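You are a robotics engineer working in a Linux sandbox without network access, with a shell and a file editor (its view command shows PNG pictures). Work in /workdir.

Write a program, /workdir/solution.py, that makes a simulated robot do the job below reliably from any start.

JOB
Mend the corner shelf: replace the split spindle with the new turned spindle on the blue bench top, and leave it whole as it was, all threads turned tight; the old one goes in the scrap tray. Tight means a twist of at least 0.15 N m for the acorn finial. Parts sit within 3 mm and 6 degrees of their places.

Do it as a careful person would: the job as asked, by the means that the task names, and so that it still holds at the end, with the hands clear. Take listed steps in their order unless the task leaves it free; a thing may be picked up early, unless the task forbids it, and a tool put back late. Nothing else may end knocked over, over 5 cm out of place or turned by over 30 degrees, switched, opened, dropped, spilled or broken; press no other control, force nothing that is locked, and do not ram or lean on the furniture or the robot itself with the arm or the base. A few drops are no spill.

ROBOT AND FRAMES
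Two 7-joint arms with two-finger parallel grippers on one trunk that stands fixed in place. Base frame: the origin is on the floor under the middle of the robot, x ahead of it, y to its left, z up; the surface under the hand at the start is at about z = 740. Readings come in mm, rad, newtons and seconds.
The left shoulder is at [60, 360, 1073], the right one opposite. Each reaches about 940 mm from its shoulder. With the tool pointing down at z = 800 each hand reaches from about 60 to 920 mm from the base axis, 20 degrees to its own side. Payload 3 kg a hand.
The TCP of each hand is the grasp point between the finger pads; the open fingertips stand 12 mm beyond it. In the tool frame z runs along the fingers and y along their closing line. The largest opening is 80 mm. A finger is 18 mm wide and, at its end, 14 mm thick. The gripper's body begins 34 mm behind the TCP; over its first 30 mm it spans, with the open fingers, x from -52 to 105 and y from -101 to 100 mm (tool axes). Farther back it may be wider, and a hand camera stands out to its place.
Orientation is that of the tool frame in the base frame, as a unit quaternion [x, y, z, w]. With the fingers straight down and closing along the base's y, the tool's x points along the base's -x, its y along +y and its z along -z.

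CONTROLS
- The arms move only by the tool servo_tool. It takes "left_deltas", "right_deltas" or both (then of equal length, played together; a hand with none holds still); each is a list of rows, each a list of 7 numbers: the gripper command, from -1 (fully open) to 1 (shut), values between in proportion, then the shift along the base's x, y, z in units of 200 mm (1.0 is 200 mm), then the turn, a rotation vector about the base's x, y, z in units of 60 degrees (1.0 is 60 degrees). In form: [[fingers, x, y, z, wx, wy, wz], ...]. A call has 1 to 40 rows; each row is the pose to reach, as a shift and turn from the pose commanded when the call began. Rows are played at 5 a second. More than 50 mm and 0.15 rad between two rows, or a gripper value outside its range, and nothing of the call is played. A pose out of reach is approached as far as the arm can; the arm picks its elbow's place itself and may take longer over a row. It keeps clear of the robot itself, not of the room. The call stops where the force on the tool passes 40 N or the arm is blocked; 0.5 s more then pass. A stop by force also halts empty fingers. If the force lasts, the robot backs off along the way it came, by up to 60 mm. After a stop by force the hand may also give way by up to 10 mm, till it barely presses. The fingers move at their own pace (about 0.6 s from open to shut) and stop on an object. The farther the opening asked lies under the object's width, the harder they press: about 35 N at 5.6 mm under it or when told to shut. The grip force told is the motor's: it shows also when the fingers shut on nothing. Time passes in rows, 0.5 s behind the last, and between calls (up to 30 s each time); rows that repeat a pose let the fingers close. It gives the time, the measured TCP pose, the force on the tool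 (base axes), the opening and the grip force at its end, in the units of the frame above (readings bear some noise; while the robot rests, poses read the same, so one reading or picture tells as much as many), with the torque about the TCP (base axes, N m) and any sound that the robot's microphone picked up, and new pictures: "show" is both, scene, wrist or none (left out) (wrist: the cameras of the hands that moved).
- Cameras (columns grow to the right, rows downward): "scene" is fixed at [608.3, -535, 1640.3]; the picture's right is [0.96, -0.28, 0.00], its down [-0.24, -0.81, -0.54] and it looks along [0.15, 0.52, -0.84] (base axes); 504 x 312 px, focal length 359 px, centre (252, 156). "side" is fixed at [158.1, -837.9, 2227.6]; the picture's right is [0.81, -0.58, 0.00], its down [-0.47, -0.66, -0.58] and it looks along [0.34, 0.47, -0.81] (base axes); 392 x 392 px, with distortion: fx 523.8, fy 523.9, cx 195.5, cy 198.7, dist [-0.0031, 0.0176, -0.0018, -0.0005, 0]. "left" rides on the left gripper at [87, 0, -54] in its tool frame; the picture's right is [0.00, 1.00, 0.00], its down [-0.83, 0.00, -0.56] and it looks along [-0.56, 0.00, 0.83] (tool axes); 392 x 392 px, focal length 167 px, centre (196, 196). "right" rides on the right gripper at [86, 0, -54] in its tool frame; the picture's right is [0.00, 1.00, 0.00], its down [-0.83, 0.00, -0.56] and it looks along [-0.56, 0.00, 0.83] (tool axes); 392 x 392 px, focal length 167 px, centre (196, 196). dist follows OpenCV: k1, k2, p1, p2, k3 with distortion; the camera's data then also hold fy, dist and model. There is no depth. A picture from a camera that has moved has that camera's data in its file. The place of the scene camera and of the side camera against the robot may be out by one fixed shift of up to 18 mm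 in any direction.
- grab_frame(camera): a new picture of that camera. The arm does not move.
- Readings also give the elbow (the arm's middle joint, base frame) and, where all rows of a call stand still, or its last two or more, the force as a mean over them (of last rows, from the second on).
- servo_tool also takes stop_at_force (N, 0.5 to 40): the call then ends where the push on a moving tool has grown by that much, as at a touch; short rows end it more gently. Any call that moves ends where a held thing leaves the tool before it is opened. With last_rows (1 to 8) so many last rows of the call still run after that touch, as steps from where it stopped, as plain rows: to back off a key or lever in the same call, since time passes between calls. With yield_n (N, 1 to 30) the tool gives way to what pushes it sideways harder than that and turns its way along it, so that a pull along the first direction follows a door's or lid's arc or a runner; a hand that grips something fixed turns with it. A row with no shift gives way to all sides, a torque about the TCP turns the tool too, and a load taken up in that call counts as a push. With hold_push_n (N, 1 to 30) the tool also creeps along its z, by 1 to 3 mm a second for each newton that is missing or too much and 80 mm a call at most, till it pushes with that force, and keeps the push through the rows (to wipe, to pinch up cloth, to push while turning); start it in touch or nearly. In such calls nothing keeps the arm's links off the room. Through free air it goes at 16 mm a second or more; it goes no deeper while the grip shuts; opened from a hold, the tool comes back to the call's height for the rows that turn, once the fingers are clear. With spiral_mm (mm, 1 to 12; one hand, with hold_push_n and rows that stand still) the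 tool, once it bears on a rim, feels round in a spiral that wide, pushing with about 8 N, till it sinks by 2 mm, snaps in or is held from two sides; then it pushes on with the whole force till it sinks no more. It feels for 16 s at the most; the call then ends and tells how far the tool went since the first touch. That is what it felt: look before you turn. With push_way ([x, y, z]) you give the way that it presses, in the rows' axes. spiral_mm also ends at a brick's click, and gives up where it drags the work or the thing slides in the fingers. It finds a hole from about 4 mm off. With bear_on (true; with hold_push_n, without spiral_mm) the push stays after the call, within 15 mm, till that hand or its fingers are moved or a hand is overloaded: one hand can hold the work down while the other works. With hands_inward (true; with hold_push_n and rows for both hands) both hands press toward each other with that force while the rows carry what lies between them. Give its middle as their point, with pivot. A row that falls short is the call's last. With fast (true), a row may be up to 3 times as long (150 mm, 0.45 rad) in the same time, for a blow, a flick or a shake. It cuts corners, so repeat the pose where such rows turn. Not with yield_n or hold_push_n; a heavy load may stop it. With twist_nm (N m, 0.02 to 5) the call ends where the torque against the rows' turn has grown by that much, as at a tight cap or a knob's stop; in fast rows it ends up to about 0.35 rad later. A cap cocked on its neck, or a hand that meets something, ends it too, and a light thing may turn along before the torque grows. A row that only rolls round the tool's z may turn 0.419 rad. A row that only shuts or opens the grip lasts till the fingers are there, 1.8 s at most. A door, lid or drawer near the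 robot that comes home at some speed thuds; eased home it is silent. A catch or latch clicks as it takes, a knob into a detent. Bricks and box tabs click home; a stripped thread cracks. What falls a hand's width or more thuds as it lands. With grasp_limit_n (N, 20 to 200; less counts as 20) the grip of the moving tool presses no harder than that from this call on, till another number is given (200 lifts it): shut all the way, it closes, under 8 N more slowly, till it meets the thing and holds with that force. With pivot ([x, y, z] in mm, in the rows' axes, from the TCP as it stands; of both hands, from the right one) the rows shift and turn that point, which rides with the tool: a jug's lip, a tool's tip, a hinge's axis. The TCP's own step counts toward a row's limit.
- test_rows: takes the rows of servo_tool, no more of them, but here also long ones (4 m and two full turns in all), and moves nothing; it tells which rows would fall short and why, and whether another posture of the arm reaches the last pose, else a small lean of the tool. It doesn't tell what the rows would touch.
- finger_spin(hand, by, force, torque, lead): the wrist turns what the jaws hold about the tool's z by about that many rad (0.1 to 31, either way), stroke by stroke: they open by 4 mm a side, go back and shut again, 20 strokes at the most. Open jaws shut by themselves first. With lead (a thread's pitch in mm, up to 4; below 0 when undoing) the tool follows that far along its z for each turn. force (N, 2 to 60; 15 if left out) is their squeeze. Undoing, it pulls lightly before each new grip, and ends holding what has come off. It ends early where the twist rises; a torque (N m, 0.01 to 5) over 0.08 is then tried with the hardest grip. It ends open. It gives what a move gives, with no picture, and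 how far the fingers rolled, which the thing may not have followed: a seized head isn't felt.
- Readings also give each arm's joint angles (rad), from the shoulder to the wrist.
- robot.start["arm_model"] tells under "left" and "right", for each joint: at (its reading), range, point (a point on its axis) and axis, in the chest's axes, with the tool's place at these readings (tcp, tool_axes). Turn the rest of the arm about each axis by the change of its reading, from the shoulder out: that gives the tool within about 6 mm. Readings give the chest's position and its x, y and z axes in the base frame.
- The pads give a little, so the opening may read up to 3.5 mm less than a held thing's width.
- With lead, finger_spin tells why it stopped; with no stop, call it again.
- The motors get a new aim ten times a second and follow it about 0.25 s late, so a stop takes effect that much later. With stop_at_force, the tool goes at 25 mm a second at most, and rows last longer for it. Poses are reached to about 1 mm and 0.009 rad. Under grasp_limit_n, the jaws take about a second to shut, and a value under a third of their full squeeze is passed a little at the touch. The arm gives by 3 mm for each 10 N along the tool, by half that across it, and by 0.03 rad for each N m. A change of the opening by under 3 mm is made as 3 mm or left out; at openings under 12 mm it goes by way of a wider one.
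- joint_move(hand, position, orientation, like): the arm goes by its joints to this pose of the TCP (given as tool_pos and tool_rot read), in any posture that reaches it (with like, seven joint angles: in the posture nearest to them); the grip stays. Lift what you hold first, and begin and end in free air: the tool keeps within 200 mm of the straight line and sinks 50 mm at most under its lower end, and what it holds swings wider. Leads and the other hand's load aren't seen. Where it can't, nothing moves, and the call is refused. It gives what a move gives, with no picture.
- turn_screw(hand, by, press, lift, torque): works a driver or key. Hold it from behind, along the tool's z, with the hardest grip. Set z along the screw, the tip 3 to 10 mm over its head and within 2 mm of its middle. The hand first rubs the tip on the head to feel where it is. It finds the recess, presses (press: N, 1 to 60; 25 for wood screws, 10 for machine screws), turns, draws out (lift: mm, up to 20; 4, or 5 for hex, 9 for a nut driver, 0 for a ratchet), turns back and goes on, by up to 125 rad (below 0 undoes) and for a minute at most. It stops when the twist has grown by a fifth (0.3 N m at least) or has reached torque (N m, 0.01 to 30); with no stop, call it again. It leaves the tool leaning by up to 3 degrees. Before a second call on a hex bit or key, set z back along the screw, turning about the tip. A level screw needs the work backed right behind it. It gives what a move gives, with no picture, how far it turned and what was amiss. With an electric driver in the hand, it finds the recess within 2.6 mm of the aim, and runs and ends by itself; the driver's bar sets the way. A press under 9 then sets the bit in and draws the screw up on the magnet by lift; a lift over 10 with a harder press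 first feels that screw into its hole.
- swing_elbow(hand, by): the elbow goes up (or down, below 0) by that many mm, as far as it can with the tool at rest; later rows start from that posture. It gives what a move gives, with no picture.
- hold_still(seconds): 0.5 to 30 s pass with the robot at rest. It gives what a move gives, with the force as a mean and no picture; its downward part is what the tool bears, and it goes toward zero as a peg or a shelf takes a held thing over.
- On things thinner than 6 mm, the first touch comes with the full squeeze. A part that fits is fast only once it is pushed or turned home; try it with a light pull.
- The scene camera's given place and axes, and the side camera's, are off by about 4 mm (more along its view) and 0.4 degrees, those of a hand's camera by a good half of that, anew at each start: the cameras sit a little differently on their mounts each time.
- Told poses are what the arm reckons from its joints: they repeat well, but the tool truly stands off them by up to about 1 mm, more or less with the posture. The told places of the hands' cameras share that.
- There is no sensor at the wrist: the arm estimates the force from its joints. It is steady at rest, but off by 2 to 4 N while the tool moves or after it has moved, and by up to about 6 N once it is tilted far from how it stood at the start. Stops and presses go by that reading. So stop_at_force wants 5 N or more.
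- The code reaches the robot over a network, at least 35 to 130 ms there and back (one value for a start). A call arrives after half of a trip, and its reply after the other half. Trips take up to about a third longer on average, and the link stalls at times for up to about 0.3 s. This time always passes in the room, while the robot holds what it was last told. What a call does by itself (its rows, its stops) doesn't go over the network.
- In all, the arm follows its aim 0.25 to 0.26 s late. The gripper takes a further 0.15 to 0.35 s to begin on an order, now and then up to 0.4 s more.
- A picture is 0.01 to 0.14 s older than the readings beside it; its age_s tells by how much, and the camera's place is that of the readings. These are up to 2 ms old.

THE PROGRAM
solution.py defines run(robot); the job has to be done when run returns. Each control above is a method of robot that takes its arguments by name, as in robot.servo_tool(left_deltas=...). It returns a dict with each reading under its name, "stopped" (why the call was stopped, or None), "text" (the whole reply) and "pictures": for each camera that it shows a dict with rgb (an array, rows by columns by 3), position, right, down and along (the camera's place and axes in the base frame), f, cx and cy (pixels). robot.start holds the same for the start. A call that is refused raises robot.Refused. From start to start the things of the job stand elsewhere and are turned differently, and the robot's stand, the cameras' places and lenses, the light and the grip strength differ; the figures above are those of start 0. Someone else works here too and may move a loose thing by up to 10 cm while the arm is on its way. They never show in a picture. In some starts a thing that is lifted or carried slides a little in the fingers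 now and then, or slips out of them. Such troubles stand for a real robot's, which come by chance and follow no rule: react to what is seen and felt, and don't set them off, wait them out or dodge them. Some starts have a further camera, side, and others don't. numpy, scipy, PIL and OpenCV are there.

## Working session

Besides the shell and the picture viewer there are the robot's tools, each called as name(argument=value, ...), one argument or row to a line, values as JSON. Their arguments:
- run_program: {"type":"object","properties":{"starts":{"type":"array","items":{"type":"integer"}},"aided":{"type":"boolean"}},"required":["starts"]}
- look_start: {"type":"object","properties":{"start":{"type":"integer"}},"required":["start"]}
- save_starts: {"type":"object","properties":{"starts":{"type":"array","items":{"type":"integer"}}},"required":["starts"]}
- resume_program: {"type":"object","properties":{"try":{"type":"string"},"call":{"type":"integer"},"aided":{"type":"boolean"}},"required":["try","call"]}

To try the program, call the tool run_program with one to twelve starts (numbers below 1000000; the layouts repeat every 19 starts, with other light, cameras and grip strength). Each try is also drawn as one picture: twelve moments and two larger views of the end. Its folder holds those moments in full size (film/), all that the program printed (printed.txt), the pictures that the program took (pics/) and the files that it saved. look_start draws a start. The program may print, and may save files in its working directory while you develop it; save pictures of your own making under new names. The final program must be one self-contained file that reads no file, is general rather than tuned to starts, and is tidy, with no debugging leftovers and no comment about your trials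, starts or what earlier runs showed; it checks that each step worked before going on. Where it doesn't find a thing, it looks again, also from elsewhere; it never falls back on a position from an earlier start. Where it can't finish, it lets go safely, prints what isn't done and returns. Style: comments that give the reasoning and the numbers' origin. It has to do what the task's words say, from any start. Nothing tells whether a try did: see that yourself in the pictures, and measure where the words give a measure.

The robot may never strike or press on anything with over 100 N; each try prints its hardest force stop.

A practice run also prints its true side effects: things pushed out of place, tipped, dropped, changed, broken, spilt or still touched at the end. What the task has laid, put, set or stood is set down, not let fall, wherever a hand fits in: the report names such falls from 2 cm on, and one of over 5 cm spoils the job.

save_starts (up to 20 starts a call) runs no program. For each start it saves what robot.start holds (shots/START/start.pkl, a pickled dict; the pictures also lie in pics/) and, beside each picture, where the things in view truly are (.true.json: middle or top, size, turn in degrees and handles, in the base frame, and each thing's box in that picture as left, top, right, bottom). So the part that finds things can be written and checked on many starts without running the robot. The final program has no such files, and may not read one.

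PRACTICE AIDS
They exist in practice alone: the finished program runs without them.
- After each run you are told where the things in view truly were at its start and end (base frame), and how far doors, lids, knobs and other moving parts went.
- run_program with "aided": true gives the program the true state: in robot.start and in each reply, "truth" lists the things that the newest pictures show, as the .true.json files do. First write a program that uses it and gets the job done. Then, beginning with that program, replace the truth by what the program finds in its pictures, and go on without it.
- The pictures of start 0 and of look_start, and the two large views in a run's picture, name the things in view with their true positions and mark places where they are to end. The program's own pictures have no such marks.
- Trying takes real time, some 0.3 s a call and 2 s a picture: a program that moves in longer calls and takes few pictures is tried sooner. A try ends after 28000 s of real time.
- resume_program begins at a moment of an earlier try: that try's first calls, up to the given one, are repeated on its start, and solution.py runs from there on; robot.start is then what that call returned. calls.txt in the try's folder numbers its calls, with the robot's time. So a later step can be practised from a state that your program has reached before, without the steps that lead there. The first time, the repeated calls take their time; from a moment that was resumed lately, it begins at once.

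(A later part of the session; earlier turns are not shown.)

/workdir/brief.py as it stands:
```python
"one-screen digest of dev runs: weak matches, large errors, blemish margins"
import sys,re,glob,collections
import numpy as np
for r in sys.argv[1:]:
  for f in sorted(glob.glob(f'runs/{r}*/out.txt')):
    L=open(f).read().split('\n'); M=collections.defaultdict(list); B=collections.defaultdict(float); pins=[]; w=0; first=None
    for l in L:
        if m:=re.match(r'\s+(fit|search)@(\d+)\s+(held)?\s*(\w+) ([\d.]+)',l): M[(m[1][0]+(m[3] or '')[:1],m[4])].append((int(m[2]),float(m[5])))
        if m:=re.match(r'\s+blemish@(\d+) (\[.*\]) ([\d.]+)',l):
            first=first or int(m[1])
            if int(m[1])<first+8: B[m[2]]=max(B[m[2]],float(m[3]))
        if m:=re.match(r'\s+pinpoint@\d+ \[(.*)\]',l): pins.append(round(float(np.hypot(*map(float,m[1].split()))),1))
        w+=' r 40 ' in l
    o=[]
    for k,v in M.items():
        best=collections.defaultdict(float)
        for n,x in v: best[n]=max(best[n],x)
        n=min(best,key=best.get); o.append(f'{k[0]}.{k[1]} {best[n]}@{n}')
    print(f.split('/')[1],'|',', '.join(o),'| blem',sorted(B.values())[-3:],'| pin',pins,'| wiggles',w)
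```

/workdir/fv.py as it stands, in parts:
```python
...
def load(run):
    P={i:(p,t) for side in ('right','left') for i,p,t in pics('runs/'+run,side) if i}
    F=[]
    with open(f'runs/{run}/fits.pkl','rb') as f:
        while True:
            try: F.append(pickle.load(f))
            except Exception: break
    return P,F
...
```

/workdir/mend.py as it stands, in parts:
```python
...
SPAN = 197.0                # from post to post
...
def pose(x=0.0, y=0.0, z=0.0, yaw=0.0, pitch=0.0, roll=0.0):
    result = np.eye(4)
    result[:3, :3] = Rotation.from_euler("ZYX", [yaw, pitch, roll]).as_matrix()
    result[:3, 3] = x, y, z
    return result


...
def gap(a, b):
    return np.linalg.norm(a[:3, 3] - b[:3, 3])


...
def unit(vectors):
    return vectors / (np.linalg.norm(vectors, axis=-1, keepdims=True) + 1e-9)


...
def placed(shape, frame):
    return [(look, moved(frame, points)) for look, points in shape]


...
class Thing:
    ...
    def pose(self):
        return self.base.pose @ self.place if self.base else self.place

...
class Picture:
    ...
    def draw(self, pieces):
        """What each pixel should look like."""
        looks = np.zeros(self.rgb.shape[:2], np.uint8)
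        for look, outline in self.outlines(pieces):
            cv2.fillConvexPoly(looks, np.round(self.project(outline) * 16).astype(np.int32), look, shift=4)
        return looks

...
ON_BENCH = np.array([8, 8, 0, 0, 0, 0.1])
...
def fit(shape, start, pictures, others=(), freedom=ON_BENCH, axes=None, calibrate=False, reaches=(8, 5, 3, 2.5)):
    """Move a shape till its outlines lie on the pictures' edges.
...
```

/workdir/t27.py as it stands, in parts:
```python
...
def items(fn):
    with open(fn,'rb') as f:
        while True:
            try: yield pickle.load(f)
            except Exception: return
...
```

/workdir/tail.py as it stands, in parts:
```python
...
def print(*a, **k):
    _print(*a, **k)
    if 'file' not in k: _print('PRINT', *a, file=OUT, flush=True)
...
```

run_program(
  starts=[313,317,304,311],
  aided=true,
)

```text
start 313: the program ran to its end; ended at 964 s after 429 calls; force stops 0; side effects: none; picture: runs/051_start313/film.png
truly, at the start (base frame, mm): galleried corner shelf middle [564.0, -148.0, 793.0], turned 112.0 degrees; turned spindle middle [677.0, -157.0, 790.0], turned 112.0 degrees; turned spindle middle [615.0, -360.0, 789.0], turned -90.0 degrees; turned spindle middle [640.0, -66.0, 790.0], turned 112.0 degrees; turned spindle middle [651.0, -221.0, 790.0], turned 112.0 degrees; turned spindle middle [605.0, -240.0, 790.0], turned 112.0 degrees; turned spindle middle [560.0, -259.0, 790.0], turned 112.0 degrees; lower gallery rail middle [658.0, -109.0, 829.0], turned 112.0 degrees; upper gallery rail middle [603.0, -241.0, 829.0], turned -158.0 degrees; acorn finial middle [696.0, -202.0, 857.0], turned 112.0 degrees; acorn finial middle [621.0, -20.0, 857.0], turned 112.0 degrees; acorn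 finial middle [514.0, -278.0, 857.0], turned 112.0 degrees; split spindle middle [659.0, -111.0, 790.0], turned 112.0 degrees; scrap tray top [615.0, 230.0, 744.0], turned -90.0 degrees; scrap tray middle [615.0, 230.0, 757.0], turned -90.0 degrees
truly, at the end (base frame, mm): galleried corner shelf middle [560.0, -146.0, 793.0], turned 110.0 degrees; turned spindle middle [672.0, -161.0, 790.0], turned 110.0 degrees; turned spindle middle [656.0, -115.0, 790.0], turned -71.0 degrees; turned spindle middle [639.0, -68.0, 790.0], turned 112.0 degrees; turned spindle middle [643.0, -224.0, 790.0], turned 110.0 degrees; turned spindle middle [596.0, -241.0, 790.0], turned 109.0 degrees; turned spindle middle [550.0, -257.0, 790.0], turned 107.0 degrees; lower gallery rail middle [655.0, -113.0, 829.0], turned 110.0 degrees; upper gallery rail middle [595.0, -242.0, 829.0], turned -160.0 degrees; acorn finial middle [689.0, -208.0, 857.0], turned 130.0 degrees; acorn finial middle [623.0, -22.0, 857.0], turned 172.0 degrees; acorn finial middle [503.0, -274.0, 857.0], turned 62.0 degrees; split spindle middle [608.0, 234.0, 752.0], turned 81.0 degrees; scrap tray top [615.0, 231.0, 744.0], turned -90.0 degrees
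The shelf is mended.

start 317: the program ran to its end; ended at 942 s after 428 calls; force stops 0; side effects: none; picture: runs/051_start317/film.png
truly, at the start (base frame, mm): galleried corner shelf middle [510.0, -259.0, 793.0], turned 158.0 degrees; turned spindle middle [596.0, -185.0, 790.0], turned 158.0 degrees; turned spindle middle [615.0, -460.0, 789.0], turned -90.0 degrees; turned spindle middle [505.0, -147.0, 790.0], turned 158.0 degrees; turned spindle middle [623.0, -249.0, 790.0], turned 158.0 degrees; turned spindle middle [604.0, -295.0, 790.0], turned 158.0 degrees; turned spindle middle [586.0, -340.0, 790.0], turned 158.0 degrees; lower gallery rail middle [549.0, -165.0, 829.0], turned 158.0 degrees; upper gallery rail middle [604.0, -297.0, 829.0], turned -112.0 degrees; acorn finial middle [642.0, -204.0, 857.0], turned 158.0 degrees; acorn finial middle [460.0, -129.0, 857.0], turned 158.0 degrees; acorn finial middle [567.0, -386.0, 857.0], turned 158.0 degrees; split spindle middle [551.0, -166.0, 790.0], turned 158.0 degrees; scrap tray top [615.0, 130.0, 744.0], turned -90.0 degrees; scrap tray middle [615.0, 130.0, 757.0], turned -90.0 degrees
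truly, at the end (base frame, mm): galleried corner shelf middle [508.0, -258.0, 793.0], turned 157.0 degrees; turned spindle middle [595.0, -184.0, 790.0], turned 158.0 degrees; turned spindle middle [550.0, -166.0, 790.0], turned -60.0 degrees; turned spindle middle [504.0, -146.0, 790.0], turned 158.0 degrees; turned spindle middle [622.0, -249.0, 790.0], turned 157.0 degrees; turned spindle middle [602.0, -294.0, 790.0], turned 157.0 degrees; turned spindle middle [584.0, -339.0, 790.0], turned 157.0 degrees; lower gallery rail middle [548.0, -165.0, 829.0], turned 157.0 degrees; upper gallery rail middle [602.0, -296.0, 829.0], turned -113.0 degrees; acorn finial middle [641.0, -203.0, 857.0], turned -168.0 degrees; acorn finial middle [459.0, -127.0, 857.0], turned -150.0 degrees; acorn finial middle [565.0, -385.0, 857.0], turned 174.0 degrees; split spindle middle [609.0, 129.0, 752.0], turned 110.0 degrees; scrap tray top [615.0, 130.0, 744.0], turned -90.0 degrees
The shelf is mended.

start 304: the program ran to its end; ended at 1030 s after 461 calls; force stops 0; side effects: none; picture: runs/051_start304/film.png
truly, at the start (base frame, mm): galleried corner shelf middle [727.0, -126.0, 793.0], turned 96.0 degrees; turned spindle middle [833.0, -167.0, 790.0], turned 96.0 degrees; turned spindle middle [715.0, -360.0, 789.0], turned -90.0 degrees; turned spindle middle [823.0, -69.0, 790.0], turned 96.0 degrees; turned spindle middle [790.0, -221.0, 790.0], turned 96.0 degrees; turned spindle middle [741.0, -226.0, 790.0], turned 96.0 degrees; turned spindle middle [692.0, -231.0, 790.0], turned 96.0 degrees; lower gallery rail middle [828.0, -116.0, 829.0], turned 96.0 degrees; upper gallery rail middle [739.0, -226.0, 829.0], turned -174.0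 degrees; acorn finial middle [839.0, -216.0, 857.0], turned 96.0 degrees; acorn finial middle [818.0, -20.0, 857.0], turned 96.0 degrees; acorn finial middle [643.0, -237.0, 857.0], turned 96.0 degrees; split spindle middle [828.0, -118.0, 790.0], turned 96.0 degrees; scrap tray top [715.0, 230.0, 744.0], turned -90.0 degrees; scrap tray middle [715.0, 230.0, 757.0], turned -90.0 degrees
truly, at the end (base frame, mm): galleried corner shelf middle [720.0, -124.0, 793.0], turned 95.0 degrees; turned spindle middle [825.0, -166.0, 790.0], turned 96.0 degrees; turned spindle middle [821.0, -117.0, 790.0], turned -107.0 degrees; turned spindle middle [816.0, -68.0, 790.0], turned 96.0 degrees; turned spindle middle [780.0, -220.0, 790.0], turned 95.0 degrees; turned spindle middle [731.0, -224.0, 790.0], turned 94.0 degrees; turned spindle middle [682.0, -229.0, 790.0], turned 92.0 degrees; lower gallery rail middle [821.0, -115.0, 829.0], turned 96.0 degrees; upper gallery rail middle [729.0, -225.0, 829.0], turned -175.0 degrees; acorn finial middle [830.0, -216.0, 857.0], turned 125.0 degrees; acorn finial middle [812.0, -19.0, 857.0], turned -63.0 degrees; acorn finial middle [633.0, -233.0, 857.0], turned -12.0 degrees; split spindle middle [710.0, 228.0, 752.0], turned -60.0 degrees; scrap tray top [716.0, 231.0, 744.0], turned -90.0 degrees
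Trying to fit the third finial: the third finial slipped out of the fingers
The shelf is mended.

start 311: the program ran to its end; ended at 964 s after 433 calls; force stops 0; side effects: none; picture: runs/051_start311/film.png
truly, at the start (base frame, mm): galleried corner shelf middle [471.0, 4.0, 793.0], turned 104.0 degrees; turned spindle middle [582.0, -21.0, 790.0], turned 104.0 degrees; turned spindle middle [615.0, -260.0, 789.0], turned -90.0 degrees; turned spindle middle [558.0, 74.0, 790.0], turned 104.0 degrees; turned spindle middle [546.0, -81.0, 790.0], turned 104.0 degrees; turned spindle middle [499.0, -93.0, 790.0], turned 104.0 degrees; turned spindle middle [451.0, -106.0, 790.0], turned 104.0 degrees; lower gallery rail middle [569.0, 28.0, 829.0], turned 104.0 degrees; upper gallery rail middle [497.0, -94.0, 829.0], turned -166.0 degrees; acorn finial middle [594.0, -69.0, 857.0], turned 104.0 degrees; acorn finial middle [546.0, 122.0, 857.0], turned 104.0 degrees; acorn finial middle [403.0, -118.0, 857.0], turned 104.0 degrees; split spindle middle [570.0, 26.0, 790.0], turned 104.0 degrees; scrap tray top [761.0, 138.0, 744.0], turned -93.0 degrees; scrap tray middle [761.0, 138.0, 757.0], turned -93.0 degrees
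truly, at the end (base frame, mm): galleried corner shelf middle [468.0, 7.0, 793.0], turned 105.0 degrees; turned spindle middle [579.0, -18.0, 790.0], turned 105.0 degrees; turned spindle middle [566.0, 30.0, 790.0], turned -111.0 degrees; turned spindle middle [554.0, 78.0, 790.0], turned 105.0 degrees; turned spindle middle [544.0, -78.0, 790.0], turned 104.0 degrees; turned spindle middle [496.0, -90.0, 790.0], turned 104.0 degrees; turned spindle middle [449.0, -103.0, 790.0], turned 104.0 degrees; lower gallery rail middle [566.0, 32.0, 829.0], turned 105.0 degrees; upper gallery rail middle [494.0, -91.0, 829.0], turned -166.0 degrees; acorn finial middle [591.0, -66.0, 857.0], turned 96.0 degrees; acorn finial middle [542.0, 125.0, 857.0], turned 150.0 degrees; acorn finial middle [401.0, -115.0, 857.0], turned 155.0 degrees; split spindle middle [756.0, 138.0, 752.0], turned 109.0 degrees; scrap tray top [763.0, 139.0, 744.0], turned -94.0 degrees
Trying to fit the upper rail: the fingers met something on their way to the upper rail
The shelf is mended.
```

```bash
cd /workdir && cp final_v2.py solution.py; python brief.py 051; for s in 313 317 304 311; do echo == $s; awk '/^STEP 1[01] /{f=1} /^STEP 12 /{f=0} f' runs/051_start$s/out.txt | grep -E "STEP|fit@.* (spindle|rail) " | grep -v held | cut -c1-60 | awk '{printf "%s %s; ", $2,$3} END{print ""}'; done; grep -n -B25 -A12 "PRINT Trying" runs/051_start311/out.txt | cut -c1-220
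```

```text
051_start304 | s.shelf 0.86@4, s.tray 0.52@10, s.block 0.79@14, f.shelf 0.88@68, fh.acorn 0.9@119, fh.rail 0.7@247, fh.spindle 0.68@212, f.tray 0.73@391, f.block 0.97@194, f.spindle 0.89@263, f.rail 0.8@263, f.acorn 0.91@334 | blem [0.015, 0.032, 0.225] | pin [0.6, 0.4, 0.4, 0.4, 0.2, 0.8, 0.9] | wiggles 1
051_start311 | s.shelf 0.84@4, s.tray 0.48@10, s.block 0.92@12, f.shelf 0.77@401, fh.acorn 0.88@107, fh.rail 0.76@293, fh.spindle 0.63@193, f.tray 0.66@166, f.block 0.75@270, f.spindle 0.95@424, f.rail 0.0@267, f.acorn 0.83@349 | blem [0.016, 0.019, 0.162] | pin [0.0, 0.0, 1.0, 0.4, 0.2, 0.3, 0.8] | wiggles 1
051_start313 | s.shelf 0.88@4, s.tray 0.54@7, s.block 0.9@9, f.shelf 0.77@169, fh.acorn 0.79@91, fh.rail 0.75@242, fh.spindle 0.47@210, f.tray 0.71@185, f.block 0.92@194, f.spindle 0.9@409, f.rail 0.81@259, f.acorn 0.81@367 | blem [0.013, 0.017, 0.199] | pin [0.8, 0.4, 0.6, 0.4, 0.2, 0.9, 0.4] | wiggles 1
051_start317 | s.shelf 0.95@6, s.tray 0.57@10, s.block 0.97@12, f.shelf 0.69@346, fh.acorn 0.86@390, fh.rail 0.67@148, fh.spindle 0.81@178, f.tray 0.79@176, f.block 0.93@185, f.spindle 0.89@254, f.rail 0.78@254, f.acorn 0.89@324 | blem [0.009, 0.009, 0.147] | pin [0.7, 0.8, 0.6, 2.9, 2.4, 1.4, 0.9, 0.6] | wiggles 0
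== 313
10 call; spindle 0.94; spindle 0.86; spindle 0.87; spindle 0.94; spindle 0.82; spindle 0.9; rail 1.0; rail 0.82; 11 call; spindle 0.91; spindle 0.61; spindle 0.88; spindle 0.94; spindle 0.81; spindle 0.66; rail 0.81; rail 0.99; rail 1.0; 
== 317
10 call; spindle 0.93; spindle 0.9; spindle 0.85; spindle 0.85; spindle 0.88; spindle 0.86; rail 1.0; rail 0.81; 11 call; spindle 0.89; spindle 0.65; spindle 0.83; spindle 0.86; spindle 0.89; spindle 0.7; rail 0.78; rail 1.0; rail 0.99; 
== 304
10 call; spindle 0.91; spindle 0.84; spindle 0.91; spindle 0.85; spindle 0.77; spindle 0.88; rail 0.99; rail 1.0; 11 call; spindle 0.88; spindle 0.75; spindle 0.89; spindle 0.86; spindle 0.81; spindle 0.82; rail 0.8; rail 0.93; rail 1.0; 
== 311
10 call; spindle 0.92; spindle 0.81; spindle 0.9; spindle 0.97; spindle 0.84; spindle 0.84; rail 0.99; rail 1.0; 11 call; spindle 0.82; spindle 0.59; spindle 0.9; spindle 0.97; spindle 0.8; spindle 0.56; rail 0.85; rail 1.0; rail 1.0; spindle 0.86; spindle 0.74; spindle 0.94; spindle 0.97; spindle 0.82; spindle 0.67; rail 0.85; rail 0.0; rail 1.0; rail 0.96; 
308-   .236 487s r 8 [567.4, 23.5, 850.6] q3 0.67 q7 -0.824 F [-0.4, -1.6, 2.3] w 0.0 22.0 {'stop_at_force': 6} stopped in row 8 (right hand): the force on the tool changed by as much as was asked; the commanded pose now
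309-   .237 488s r 3 [567.8, 23.6, 860.4] q3 0.682 q7 -0.831 F [1.1, -1.3, -0.6] w 0.0 22.2  
310-STEP 11 call 237 real 574: fit the upper rail
311-   .238 489s r 1 [567.8, 23.6, 860.4] q3 0.682 q7 -0.831 F [1.0, -1.5, -0.8] w 22.0 0.1 {'grasp_limit_n': 200} 
312-   .239 490s r 2 [567.6, 23.5, 869.0] q3 0.691 q7 -0.838 F [1.0, -1.9, -1.2] w 22.0 0.0  
313-   .240 492s r 1 [567.6, 23.5, 869.0] q3 0.693 q7 -0.838 F [0.9, -1.8, -1.2] w 80.0 0.2 {'grasp_limit_n': 200} 
314-   .241 495s r 13 [556.3, 28.5, 910.1] q3 1.002 q7 -2.281 F [-0.9, -1.9, -0.5] w 80.0 0.2  
315-   .243 498s r 13 [494.4, -80.8, 910.0] q3 0.92 q7 -1.03 F [-0.6, 1.0, 1.2] w 80.0 0.0  
316-   .245 501s r 13 [536.9, 23.5, 891.6] q3 0.539 q7 0.641 F [-0.4, -4.1, 1.5] w 80.0 0.0  
317-   .247 504s r 12 [488.3, -60.5, 892.3] q3 0.316 q7 1.904 F [1.8, 0.8, 0.6] w 80.0 0.0  
318-  fit@242  shelf 0.98 [591.5  -64.17 740.   104.93] err [-0.44  1.42 -0.  ] 
319-  fit@242  spindle 0.82 [578.61 -16.42 752.   104.93] err (array([-0.39,  1.58,  0.  ]), 'tilt', 0.0, 0) 
320-  fit@242  spindle 0.59 [553.5   78.72 752.   104.91] err (array([-0.5 ,  1.72,  0.  ]), 'tilt', 0.0, 0) 
321-  fit@242  spindle 0.9 [544.05 -76.77 752.   104.93] err (array([0.05, 1.23, 0.  ]), 'tilt', 0.0, 0) 
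322-  fit@242  spindle 0.97 [496.31 -89.72 752.   104.95] err (array([-0.69,  1.28,  0.  ]), 'tilt', 0.0, 0) 
323-  fit@242  spindle 0.8 [ 448.95 -102.3   752.    104.93] err (array([-0.05,  1.7 ,  0.  ]), 'tilt', 0.0, 0) 
324-  fit@242  spindle 0.56 [566.04  30.83 752.   104.93] err (array([-0.96,  0.83,  0.  ]), 'tilt', 0.0, 0) 
325-  fit@242  rail 0.85 [565.99  30.88 820.   104.78] err (array([-0.52,  0.81,  0.  ]), 'tilt', 0.0, 0) 
326-   .249 508s r 9 [439.8, -319.1, 868.9] q3 0.145 q7 0.627 F [-0.6, -0.1, 0.0] w 80.0 0.1  
327-  fit@250  rail 1.0 [ 444.88 -322.05  740.    149.92] err (array([0.15, 0.95, 0.  ]), 'tilt', 0.0, 0) 
328-   .251 510s r 4 [439.5, -319.1, 804.1] q3 0.117 q7 0.679 F [-0.1, -0.8, 1.2] w 80.0 0.1  
329-  fit@252  rail 1.0 [ 444.97 -322.16  740.    149.92] err (array([0.24, 0.84, 0.  ]), 'tilt', 0.0, 0) 
330-   .253 511s r 1 [439.4, -319.2, 804.1] q3 0.117 q7 0.679 F [-0.3, -0.6, 1.3] w 46.0 0.0 {'grasp_limit_n': 200} 
331-   .254 514s r 10 [440.3, -319.5, 770.3] q3 0.075 q7 0.754 F [1.4, -1.3, 1.2] w 46.0 1.0 {'stop_at_force': 6} stopped in row 9 (right hand): the force on the tool changed by as much as was asked; the commanded pose n
332-   .255 515s r 3 [440.3, -319.5, 770.3] q3 0.075 q7 0.754 F [0.8, -0.5, 1.0] w 46.0 0.0 {'stop_at_force': 6} stopped in row 2 (right hand): the force on the tool changed by as much as was asked; the commanded pose no
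333:PRINT Trying to fit the upper rail: the fingers met something on their way to the upper rail
334-   .256 516s r 5 [439.7, -319.1, 869.2] q3 0.213 q7 0.593 F [0.9, -0.2, -1.8] w 46.0 0.1  
335-   .257 517s r 1 [439.7, -319.1, 869.0] q3 0.213 q7 0.593 F [0.9, -0.3, -1.6] w 80.0 0.1 {'grasp_limit_n': 200} 
336-   .258 520s r 9 [488.4, -60.4, 892.3] q3 0.365 q7 1.916 F [-0.3, -1.6, 0.8] w 80.0 0.2  
337-   .260 523s r 12 [536.9, 23.1, 891.9] q3 0.536 q7 0.644 F [-0.5, -1.4, 0.7] w 80.0 0.1  
338-   .262 526s r 13 [494.4, -79.2, 909.6] q3 0.962 q7 -0.984 F [-0.7, 0.3, 0.5] w 80.0 0.0  
339-   .264 529s r 13 [556.3, 27.5, 910.2] q3 1.016 q7 -2.286 F [0.8, -2.3, 0.9] w 80.0 0.0  
340-  fit@259  shelf 0.97 [591.73 -64.32 740.   104.9 ] err [-0.19  1.32 -0.03] 
341-  fit@259  spindle 0.86 [578.71 -16.64 752.   104.9 ] err (array([-0.29,  1.36,  0.  ]), 'tilt', 0.0, 0) 
342-  fit@259  spindle 0.74 [554.04  78.38 752.   104.88] err (array([0.04, 1.38, 0.  ]), 'tilt', 0.0, 0) 
343-  fit@259  spindle 0.94 [544.23 -76.99 752.   104.89] err (array([0.23, 1.01, 0.  ]), 'tilt', 0.0, 0) 
344-  fit@259  spindle 0.97 [496.47 -89.85 752.   104.95] err (array([-0.53,  1.15,  0.  ]), 'tilt', 0.0, 0) 
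345-  fit@259  spindle 0.82 [ 449.01 -102.44  752.    104.9 ] err (array([0.01, 1.56, 0.  ]), 'tilt', 0.0, 0) 
```

```bash
cd /workdir && for f in runs/0{3,4,5}*/out.txt; do awk -v f=$f '/look the shelf over/{on=1} /leave the shelf/{on=0} on && /fit@/ && $2=="spindle"{if(m==""||$3<m)m=$3} END{if(m!="")printf "%s:%s ", substr(f,6,length(f)-13), m}' $f; done; echo; cat src/b_vision.py | sed -n 1,215p
```

```text
036_start215:0.53 036_start249:0.61 037_start205:0.72 037_start211:0.56 037_start218:0.7 037_start235:0.66 037_start241:0.66 037_start254:0.49 041_start301:0.47 041_start307:0.7 049_start241:0.66 049_start304:0.72 049_start313:0.23 049_start326:0.66 051_start304:0.77 051_start311:0.63 051_start313:0.6 051_start317:0.68 
# -------------------------------------------------------------------- seeing
def ramp(value, low, high):
    return np.clip((value - low) / (high - low), 0, 1)


def spaced(corners, gap):
    """Points gap apart round a polygon, and the side that each lies on."""
    loop = np.vstack([corners, corners[:1]])
    along = np.r_[0, np.cumsum(np.linalg.norm(np.diff(loop, axis=0), axis=1))]
    marks = np.arange(gap / 2, along[-1], gap)
    return np.column_stack([np.interp(marks, along, c) for c in loop.T]), np.searchsorted(along, marks) - 1


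class Picture:
    """A hand camera's picture, with its geometry and its colours sorted."""

    def __init__(self, shot, tool, opening, mount):
        self.rgb = shot["rgb"].astype(np.float32)
        self.position = np.array(shot["position"], float)
        self.axes = np.array([shot["right"], shot["down"], shot["along"]], float)
        self.focal, self.centre = shot["f"], np.array([shot["cx"], shot["cy"]]) - 0.5
        self.tool, self.mount = tool, mount
        # Colour ratios don't change with shadows; the constant tames the grain in the dark.
        red, green, blue = cv2.GaussianBlur(self.rgb, (0, 0), 0.6).transpose(2, 0, 1)
        self.warmth = (red - blue) / (red + blue + 12)
        self.redness = (red - green) / (red + green + 12)
        self.light = np.log(red + green + blue + 30)
        # The bench is blue to grey (warmth under 0.05), wood 0.15 to 0.5. The tray's redness is over 0.26,
        # and its green is as low as its blue, while wood's green lies about midway to its red.
        cool = 1 - ramp(self.warmth, 0.05, 0.12)
        self.red = ramp(self.redness, 0.22, 0.3) * ramp((red - green) / np.maximum(red - blue, 5), 0.7, 0.8)
        self.wood = (1 - cool) * (1 - self.red)
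        fingers = [[(x, side * (opening / 2 + y), z) for x in (-10, 10)
                    for y, z in ((2, 12), (15, 12), (30, -36), (2, -45), (30, -45))] for side in (-1, 1)]
        palm = [(x, y, z) for x, z in ((25, -34), (25, -52)) for y in (-100, 100)]
        body = [(HIDDEN, np.array(points)) for points in fingers + [palm]]
        self.hidden = cv2.dilate(self.draw(placed(body, tool)), np.ones((11, 11), np.uint8)) > 0
        # Paper is at least half as bright again as the bench, or as bright as the camera can show.
        usual = np.median(self.light[~self.hidden & (cool >= cool[~self.hidden].max() / 2)])
        self.paper = cool * np.maximum(ramp(self.light - usual, 0.36, 0.46), ramp(green, 240, 250))
        self.bench = cool - self.paper

    def seen_from(self, points, mount=None):
        """Points in the camera's axes; mount is the camera's small shift and turn off its told place."""
        mount = self.mount if mount is None else mount
        local = (points - self.position) @ self.axes.T
        return local + mount[:3] + np.cross(mount[3:], local)

    def project(self, points, mount=None):
        local = self.seen_from(points, mount)
        return self.centre + self.focal * local[..., :2] / np.maximum(local[..., 2:], 1.0)

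    def outlines(self, pieces):
        """Each piece's look and outline, back to front: the camera is above, so higher pieces hide lower ones."""
        def order(piece):
            look, points = piece
            return round(points[:, 2].min()), look, -np.linalg.norm(points.mean(0) - self.position)
        for look, points in sorted(pieces, key=order):
            if len(points) == RING and np.linalg.det(points[:3] - self.position) > 0:
                continue                # a hole in a face that is turned away
            points = points[self.seen_from(points)[:, 2] > 12]
            if len(points) > 2:
                yield look, points[cv2.convexHull(self.project(points).astype(np.float32), returnPoints=False)[:, 0]]

    def draw(self, pieces):
        """What each pixel should look like."""
        looks = np.zeros(self.rgb.shape[:2], np.uint8)
        for look, outline in self.outlines(pieces):
            cv2.fillConvexPoly(looks, np.round(self.project(outline) * 16).astype(np.int32), look, shift=4)
        return looks

    @staticmethod
    def read(image, pixels, order=1, outside=0):
        return map_coordinates(image, [pixels[..., 1], pixels[..., 0]], order=order, cval=outside)

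    def pick(self, image, local):
        """A quicker read, at points in the camera's axes."""
        pixels = (self.centre + 0.5 + self.focal * local[..., :2] / np.maximum(local[..., 2:], 1.0)).astype(int)
        return image[pixels[..., 1].clip(0, image.shape[0] - 1), pixels[..., 0].clip(0, image.shape[1] - 1)]

    def strange_edges(self, known):
        """The edges that known pieces don't explain: at most 1 long, at twice the angle of their normals."""
        slopes = [cv2.Sobel(image, -1, 1, 0) / 4 + 1j * cv2.Sobel(image, -1, 0, 1) / 4
                  for image in (self.warmth, self.redness, 0.3 * self.light)]
        edges = sum(slope ** 2 for slope in slopes)
        edges /= np.abs(edges) + 0.07 ** 2
        explained = np.pad(self.hidden[2:-2, 2:-2], 2, constant_values=True).astype(np.uint8)
        for _, outline in self.outlines(known):
            cv2.polylines(explained, [np.round(self.project(outline) * 16).astype(np.int32)], True, 1, 4, shift=4)
        # Only the board has room for a fallen part on it.
        explained |= self.draw([piece for piece in known if len(piece[1]) != len(BOARD[0][1])])
        return np.dstack([edges.real, edges.imag]).astype(np.float32) * (explained == 0)[..., None]

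    def from_above(self, image, xs, ys, z, unseen=0.0):
        """An image spread on the level z, indexed by x and y."""
        grid = np.stack(np.meshgrid(xs, ys, [z], indexing="ij"), axis=-1)[:, :, 0]
        return self.read(np.where(self.hidden, np.float32(unseen), image), self.project(grid), outside=unseen)

    def edges(self, pieces, others, reach):
        """Look for the pieces' outlines within reach pixels of where they are expected.

        Gives outline points, their outward normals in the picture, the pixels where
        the edge was found, and whether it was distinct there.
        """
        looks = self.draw(pieces + [(max(look, OTHER), points) for look, points in others])
        looks[self.hidden] = HIDDEN
        points, normals, kinds = [NO_POINTS], [np.zeros((0, 2))], []
        for look, outline in self.outlines(pieces):
            marks, sides = spaced(outline, np.clip(np.ptp(outline, axis=0).max() / 20, 0.4, 2.5))
            side = (self.project(np.roll(outline, -1, axis=0)) - self.project(outline))[sides]
            points.append(marks)
            normals.append(side[:, ::-1] * [1, -1] / (np.linalg.norm(side, axis=1, keepdims=True) + 1e-9))
            kinds += [look] * len(marks)
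        points, normals, kinds = np.vstack(points), np.vstack(normals), np.array(kinds)
        pixels = self.project(points)
        deep, inner, outer, beyond, far = (self.read(looks, pixels + step * normals, 0, HIDDEN)
                                           for step in (-3, -1, 1.5, 3.5, reach))
        usable = ((inner == kinds) & (outer != kinds) & (outer == beyond) & (deep != HIDDEN) & (far != HIDDEN)
                  & (kinds != STEEL) & (np.isin(outer, (NOTHING, PALE, OTHER)) | (outer == WOOD) & (kinds == DARK)))
        points, normals, kinds, pixels, outer = (a[usable] for a in (points, normals, kinds, pixels, outer))

        # Across an edge, the measure that tells the two sides apart falls by 0.1 or more within 2 pixels.
        steps = np.arange(-reach - 1, reach + 1.01, 0.25)
        lines = pixels[:, None] + steps[:, None] * normals[:, None]
        profiles = np.array([self.read(image, lines) for image in (self.warmth, self.redness, self.light)])
        (warmer, redder, lighter), steps = profiles[..., :-8] - profiles[..., 8:], steps[4:-4]
        # Against another thing, either side may be the lighter or the warmer one.
        fall = np.select([test[:, None] for test in (outer != NOTHING, kinds == DARK, kinds == RED)],
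                         [np.sqrt(warmer ** 2 + redder ** 2 + (0.3 * lighter) ** 2), np.hypot(warmer, 0.15 * lighter),
                          redder], warmer)
        peaks = np.where(fall == maximum_filter1d(fall, 9), np.minimum(fall, 0.25), 0)
        best = np.argmax(peaks * (1 - 0.5 * (steps / reach) ** 2), axis=1)
        distinct = (fall[np.arange(len(best)), best] > 0.07) & (np.abs(steps[best]) < reach)
        found = pixels + steps[best][:, None] * normals

        # Ratios favour the brighter side, so the edge is then set where the two sides' light mixes
        # half and half. The usual gamma of 2.2 turns a pixel's value into light.
        lines = found[:, None] + np.linspace(-2.4, 2.4, 17)[:, None] * normals[:, None]
        colours = np.stack([self.read(self.rgb[..., c], lines) for c in range(3)], axis=-1) ** 2.2
        contrast = colours[:, :3].mean(1) - colours[:, -3:].mean(1)
        share = np.einsum("nsc,nc->ns", colours - colours[:, -3:].mean(1, keepdims=True), contrast)
        share = np.clip(share / ((contrast ** 2).sum(1, keepdims=True) + 1e-6), 0, 1)
        found += np.clip(4.8 * (share.mean(1) - 0.5), -1.4, 1.4)[:, None] * normals
        return points, normals, found, distinct


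def nudge(change):
    result = np.eye(4)
    result[:3, :3] = Rotation.from_rotvec(change[3:]).as_matrix()
    result[:3, 3] = change[:3]
    return result


# How far a fit may expect to shift and turn something, along and about x, y and z.
ON_BENCH = np.array([8, 8, 0, 0, 0, 0.1])
ANYHOW = np.array([4, 4, 4, 0.15, 0.15, 0.15])
MOUNT_ERROR = np.array([2.5, 2.5, 3.5, 0.005, 0.005, 0.005])    # from the robot's data sheet
# Shadows and glare hide up to a quarter of a true outline; stray edges match up to a third of a false one.
SURE, PLAUSIBLE = 0.7, 0.45


def fit(shape, start, pictures, others=(), freedom=ON_BENCH, axes=None, calibrate=False, reaches=(8, 5, 3, 2.5)):
    """Move a shape till its outlines lie on the pictures' edges.

    Gives its pose and the share of its outline that then matches. With calibrate, the
    camera's place on the hand is corrected as well, which needs views from all round.
    """
    frame = np.eye(4) if axes is None else axes.copy()
    if axes is None:
        frame[:3, 3] = start[:3, 3]
    rest = inv(frame) @ start
    values, match = np.zeros(12 if calibrate else 6), 0.0

    def where(v):
        return frame @ nudge(v[:6] * freedom) @ rest

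    def misses(v, sightings):
        now, mount = where(v), v[6:] * MOUNT_ERROR if calibrate else None
        return np.concatenate([((picture.project(moved(now, points), mount) - found) * normals).sum(1)
                               for picture, points, normals, found in sightings])

    for reach in reaches:
        now, sightings, expected = where(values), [], 0
        for picture in pictures:
            points, normals, found, distinct = picture.edges(placed(shape, now), list(others), reach)
            sightings.append((picture, moved(inv(now), points[distinct]), normals[distinct], found[distinct]))
            expected += len(points)
        if expected < 12:
            return start, 0.0
        values = least_squares(lambda v: np.r_[misses(v, sightings), np.repeat(v, 25) / 5], values,
                               loss="cauchy", f_scale=reach / 5, max_nfev=15).x
        if calibrate:
            pictures[0].mount[:] = values[6:] * MOUNT_ERROR
        match = np.sum(np.abs(misses(values, sightings)) < 1.2) / expected
    return where(values), match


def pinpoint(piece, picture):
    """The level shift that sets a stud on a grey spot in the wood, or a socket on a dark one; none if no spot shows.

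    The shelf's outline alone can be 4 mm out, where a side in deep shadow is lost against the bench.
    """
    for look, outline in picture.outlines([piece]):
        image = picture.warmth if look == STEEL else 0.3 * picture.light
        shifts = np.mgrid[-7:7:0.2, -7:7:0.2, 0:1].reshape(3, -1).T
        rim = spaced(outline, 1)[0]
        core, inner, outer = (picture.read(image, picture.project(rim + grown * (rim - rim.mean(0)) + shifts[:, None]))
                              for grown in (-0.7, -0.25, 0.35))
        best = np.argmax((2 * outer - inner - core).mean(1))
        if np.percentile(outer[best], 25) - core[best].mean() > 0.06:
            return pose(*shifts[best])
    return pose()


def search(shape, picture, centre, others, radius=330, step=4.0):
```

```bash
cd /workdir && cat rp.py && sed -n 60,209p src/a_models.py && ls runs/051_start313 && ls runs/051_start313/pics | head -5; nproc
```

```text
"pictures of a clean run, rebuilt from its png and json files"
import json, glob, numpy as np
from PIL import Image
from mend import *
np.set_printoptions(precision=2, suppress=True, linewidth=200)
def load(fn, opening=80, mount=None):
    j = json.load(open(fn[:-4] + '.json')); j['rgb'] = np.array(Image.open(fn).convert('RGB'))
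    A = np.array([j['right'], j['down'], j['along']]); a = np.radians(34)
    C = np.array([[0, 1, 0], [-np.cos(a), 0, -np.sin(a)], [-np.sin(a), 0, np.cos(a)]])
    T = np.eye(4); T[:3, :3] = A.T @ C; T[:3, 3] = np.array(j['position']) - T[:3, :3] @ [86.5, 0, -54]
    return Picture(j, T, opening, np.zeros(6) if mount is None else mount)


def raised(frame, height):
    return pose(z=height) @ frame


def gap(a, b):
    return np.linalg.norm(a[:3, 3] - b[:3, 3])


def twist(a, b):
    return Rotation.from_matrix(a[:3, :3] @ b[:3, :3].T).magnitude()


def yaw_of(frame):
    return np.arctan2(-frame[0, 1], frame[1, 1])


def heading(vector):
    return np.arctan2(vector[1], vector[0])


def unit(vectors):
    return vectors / (np.linalg.norm(vectors, axis=-1, keepdims=True) + 1e-9)


def wrapped(angle):
    return (angle + np.pi) % (2 * np.pi) - np.pi


def prism(look, corners, low, high):
    """A convex piece: its look, and points some 10 mm apart along its edges."""
    corners = np.array(corners, float)
    rim = np.vstack([np.linspace(a, b, int(np.linalg.norm(b - a) / 10) + 1, endpoint=False)
                     for a, b in zip(corners, np.roll(corners, -1, axis=0))])
    return look, np.array([(x, y, z) for z in (low, high) for x, y in rim])


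def box(look, x0, x1, half_width, low, high):
    return prism(look, [(x0, -half_width), (x1, -half_width), (x1, half_width), (x0, half_width)], low, high)


def turned(look, *sections):
    """The convex pieces of a lathe-turned thing; a section lists (height, radius)."""
    angles = np.linspace(0, 2 * np.pi, RING, endpoint=False)
    return [(look, np.array([(r * np.cos(a), r * np.sin(a), z) for z, r in section for a in angles]))
            for section in sections]


def placed(shape, frame):
    return [(look, moved(frame, points)) for look, points in shape]


def drilled(x0, x1, low, high, x):
    """A length of rail with a stud hole at x."""
    return [box(WOOD, x0, x1, 12, low, high)] + placed(HOLE, pose(x, 0, high)) + placed(HOLE, pose(x, 0, low, 0, np.pi))


FINIAL = turned(DARK, [(0, 10.2), (2.5, 10.2), (7.5, 7.7)], [(7.5, 7.7), (13.5, 12.6), (25, 12.6), (38, 1.7)])
SPINDLE = turned(WOOD, [(0, 2.5), (1.5, 4), (8, 4)], [(8, 7), (12, 7), (16, 5)],
                 [(16, 5), (30, 7.5), (46, 7.5), (60, 5)],
                 [(60, 5), (64, 7), (68, 7)], [(68, 4), (74.5, 4), (76, 2.5)])
POST = (turned(WOOD, [(20, 11), (29, 11), (34, 8)], [(34, 8), (50, 11), (66, 8)], [(66, 8), (71, 11), (80, 11)])
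        + turned(STEEL, [(RAIL_SEAT, 3), (89, 3)], [(89, 3), (RAIL_TOP, 3)], [(RAIL_TOP, 3), (STUD_TOP, 3)]))
ARC = [(240 * np.cos(a) - 18, 240 * np.sin(a) - 18) for a in np.linspace(0, np.pi / 2, 40)]
BOARD = [prism(WOOD, [(-18, -18)] + ARC, 0, BOARD_TOP)] + [p for xy in POSTS for p in placed(POST, pose(*xy))]
# What a finial and a spindle are aimed at, in the frames of their seats.
STUD = turned(STEEL, [(0, 3), (6, 3), (7, 2)])
SOCKET = turned(DARK, [(TENON, 4.2)])
# A rail's frame lies on its underside, midway between its stud holes, with the half lap at -x.
HOLE = turned(DARK, [(0, 3.6)])
MORTISES = [p for k in (-1, 0, 1) for p in placed(turned(DARK, [(0, 4.2)]), pose(SPAN * k / 4, pitch=np.pi))]
LOWER_RAIL = drilled(-86.5, 114.5, 0, 18, SPAN / 2) + drilled(-110.5, -86.5, 0, 9, -SPAN / 2) + MORTISES
UPPER_RAIL = drilled(-86.5, 114.5, 0, 18, SPAN / 2) + drilled(-110.5, -86.5, 9, 18, -SPAN / 2) + MORTISES
# The block that holds the new spindle, about that spindle.
BLOCK = [box(PALE, -35, 85, 25, 0, 19)]
BLOCK_HOLES = [pose(z=11), pose(50, z=11)]
TRAY = [box(RED, -75, 75, 55, 0, 35)]
# Points that fill the faces between whose edges a finger would seem to fit.
BOARD_FACE = [(x - 18, y - 18, BOARD_TOP) for x in range(0, 240, 12) for y in range(0, 240, 12) if np.hypot(x, y) < 240]
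BLOCK_FACE = [(x, y, 19) for x in range(-23, 85, 12) for y in (-12, 0, 12)]
RAIL_FACE = [(x, 0, z) for x in range(-84, 114, 12) for z in (0, 18)]


class Thing:
    """Something on the bench, or else on a base: another thing or the hand. Its place is told from there."""

    def __init__(self, name, shape, face=NO_POINTS, base=None, place=None):
        self.name, self.shape, self.face, self.base, self.place, self.lost = name, shape, face, base, place, False

    @property
    def pose(self):
        return self.base.pose @ self.place if self.base else self.place

    @property
    def root(self):
        return self.base if isinstance(self.base, Thing) else self


class Part(Thing):
    """A thing that gets carried.

    The fingers take it hold mm over its foot, where it is width mm thick. Its spine is a frame
    in its middle with x along it, from foot to head; lying, it is taken neck mm along that. Its core
    is a rounded box that outlines it roughly: half the length, width and height, and the rounding.
    """

    def __init__(self, name, shape, shelf, seat, face=NO_POINTS):
        super().__init__(name, shape, face, shelf, seat)
        self.seat, self.fitted = seat, True

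    def lose(self, how):
        self.base, self.place, self.lost, self.fitted = None, self.pose, True, False
        return Failed(f"the {self.name} {how}")


class Finial(Part):
    hold, width, spine, neck, core = 19.5, 25, pose(z=19, pitch=-np.pi / 2), 0, (6.5, 0, 0, 12)


class Spindle(Part):
    hold, width, spine, neck, core = 56, 15, pose(z=38, pitch=-np.pi / 2), 10, (26, 0, 0, 7)


class Rail(Part):
    hold, width, spine, neck, core = 16, 24, pose(2, 0, 9, np.pi), 77, (112, 12, 9, 0)


def located(things):
    return [thing for thing in things if thing.root.place is not None and not thing.lost]


def pieces_of(things):
    return [piece for thing in located(things) for piece in placed(thing.shape, thing.pose)]


def points_of(pieces):
    return np.vstack([NO_POINTS] + [points for _, points in pieces])


def bulk(things):
    """The points that the hand has to keep off."""
    return np.vstack([points_of(pieces_of(things))] + [moved(thing.pose, thing.face) for thing in located(things)])


def middle(pieces):
    points = points_of(pieces)
    return (points.min(0) + points.max(0))[:2] / 2


calls.txt
film
film.png
fits.pkl
log.pkl
out.txt
pics
printed.txt
solution.py
state1.pkl
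state10.pkl
state11.pkl
state12.pkl
state13.pkl
state14.pkl
state15.pkl
state16.pkl
state17.pkl
state18.pkl
state2.pkl
state3.pkl
state4.pkl
state5.pkl
state6.pkl
state7.pkl
state8.pkl
state9.pkl
000_left.json
000_left.png
000_right.json
000_right.png
000_scene.json
2
```

```bash
cd /workdir && cat fv.py | head -40; ls runs/051_start313/pics | sed -n 8,14p
```

```text
"view logged fits: fv.py run:n[h] ..."
from vd import *
import pickle,sys,functools
@functools.lru_cache(None)
def load(run):
    P={i:(p,t) for side in ('right','left') for i,p,t in pics('runs/'+run,side) if i}
    F=[]
    with open(f'runs/{run}/fits.pkl','rb') as f:
        while True:
            try: F.append(pickle.load(f))
            except Exception: break
    return P,F
def getfit(run,n,held):
    P,F=load(run)
    c=[f for f in F if n in f[0] and (f[5] is not None)==held]
    f=c[0]; p=P[n][0]; p.mount=f[7].copy()
    return p,f,P[n][1]
if __name__=='__main__':
    ims=[]
    for a in sys.argv[1:]:
        run,ns=a.split(':')
        for n in ns.split(','):
            held=n.endswith('h'); raw=n.endswith('r'); n=int(n.rstrip('hr'))
            if raw: ims.append(cv2.resize(load(run)[0][n][0].rgb.astype(np.uint8),None,fx=2,fy=2,interpolation=cv2.INTER_CUBIC)); continue
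            p,f,t=getfit(run,n,held); big=np.ptp(points_of(f[1]),axis=0).max()>100
            ims.append(overlay(p,placed(f[1],f[8]),f[3],s=(4 if held and not big else 2),crop=(146,246,190,335) if held and not big else None))
    sheet(ims,min(len(ims),2000//max(i.shape[1] for i in ims)))
000_side.png
005_right.json
005_right.png
006_right.json
006_right.png
009_right.json
009_right.png
```

```bash
cd /workdir && cat > t28.py <<'E'
from fv import *
import glob
def share(pieces,ps,others):
    s=np.concatenate([p.wood[(cv2.erode(p.draw(pieces),np.ones((3,3),np.uint8))>0)&(cv2.dilate(p.draw(others),np.ones((3,3),np.uint8))==0)&~p.hidden] for p in ps])
    return f"{s.mean() if len(s) else -1:.2f}/{len(s)}"
for run in sys.argv[1:]:
    P,F=load(run)
    c=[f for f in F if f[6].get('reaches')==(3,2.5) and len(f[0])==4]
    groups={}
    for f in c: groups.setdefault(tuple(f[0]),[]).append(f)
    for ns,fs in groups.items():
        ps=[P[n][0] for n in ns]
        for p in ps: p.mount=fs[0][7].copy()
        o=[];q=[]
        for k,f in enumerate(fs):
            o.append(f"{f[9]:.2f}:{share(placed(f[1],f[2]),ps,f[3])}")
            if k<6 and len(f[1])==5:
                near=min((g for g in fs[:6] if g is not f),key=lambda g:gap(g[2],f[2]))
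                d=unit((near[2]-f[2])[:3,3])*SPAN/8
                W=pose(*d)@f[2]
                oth=f[3]+placed(f[1],f[2])
                _,m=fit(f[1],W,ps,oth,ON_BENCH/8,reaches=(3,2.5))
                q.append(f"{m:.2f}:{share(placed(f[1],W),ps,oth)}")
        print(run,ns[0],' '.join(o)); print('      phantom',' '.join(q))
    load.cache_clear()
E
python t28.py 041_start301 037_start254 049_start313 051_start311 2>&1 | tail -30
```

```text
041_start301 399 0.75:1.00/188 0.56:1.00/474 0.90:1.00/142 0.92:1.00/185 0.82:1.00/299 0.47:1.00/258 0.81:0.99/12685 0.59:1.00/12254 0.89:0.99/1633 0.96:0.96/2568 0.94:0.98/1435
      phantom 0.09:0.00/213 0.06:0.00/342 0.07:0.00/162 0.07:0.00/162 0.07:0.00/216 0.06:0.00/342
037_start254 447 0.73:1.00/141 0.50:1.00/308 0.95:0.99/106 0.90:1.00/148 0.77:1.00/275 0.49:1.00/167 0.83:0.99/12624 0.57:1.00/12951 0.90:0.98/1740 0.97:0.97/2044 0.95:0.98/1446
      phantom 0.13:0.00/148 0.17:0.00/223 0.08:0.00/120 0.08:0.00/120 0.03:0.00/193 0.13:0.00/148
049_start313 421 0.78:1.00/124 0.66:1.00/279 0.93:1.00/151 0.91:1.00/193 0.23:0.00/325 0.75:1.00/157 0.86:1.00/13419 0.59:1.00/12662 0.91:0.99/1499 0.95:0.99/2026 0.94:0.99/1211
      phantom 0.10:0.00/131 0.06:0.00/200 0.10:0.00/164 0.08:0.00/239 0.08:0.00/239 0.10:0.00/131
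051_start311 204 0.92:1.00/790 0.81:0.99/1328 0.90:1.00/790 0.97:1.00/864 0.84:1.00/1533 0.84:1.00/901
      phantom 0.09:0.00/834 0.03:0.00/1118 0.08:0.00/823 0.04:0.00/1064 0.04:0.00/1064 0.03:0.00/1118
051_start311 242 0.82:1.00/185 0.59:1.00/438 0.90:1.00/780 0.97:1.00/870 0.80:1.00/1559 0.56:1.00/246 0.85:1.00/13473
      phantom 0.11:0.00/203 0.04:0.00/312 0.07:0.00/844 0.07:0.00/844 0.04:0.00/1074 0.04:0.00/312
051_start311 259 0.86:1.00/197 0.74:1.00/439 0.94:1.00/792 0.97:1.00/877 0.82:1.00/1548 0.67:1.00/249 0.85:1.00/13529
      phantom 0.04:0.00/213 0.08:0.00/323 0.08:0.00/823 0.08:0.00/823 0.03:0.00/1086 0.04:0.00/213
051_start311 424 0.76:1.00/137 0.65:1.00/309 0.93:1.00/65 0.95:1.00/80 0.88:1.00/136 0.63:1.00/182 0.85:1.00/11985 0.64:1.00/13196 0.87:1.00/1630 0.98:0.99/1672 0.95:0.99/1373
      phantom 0.15:0.00/151 0.08:0.00/222 0.08:0.00/70 0.08:0.00/70 0.06:0.00/101 0.15:0.00/151
```

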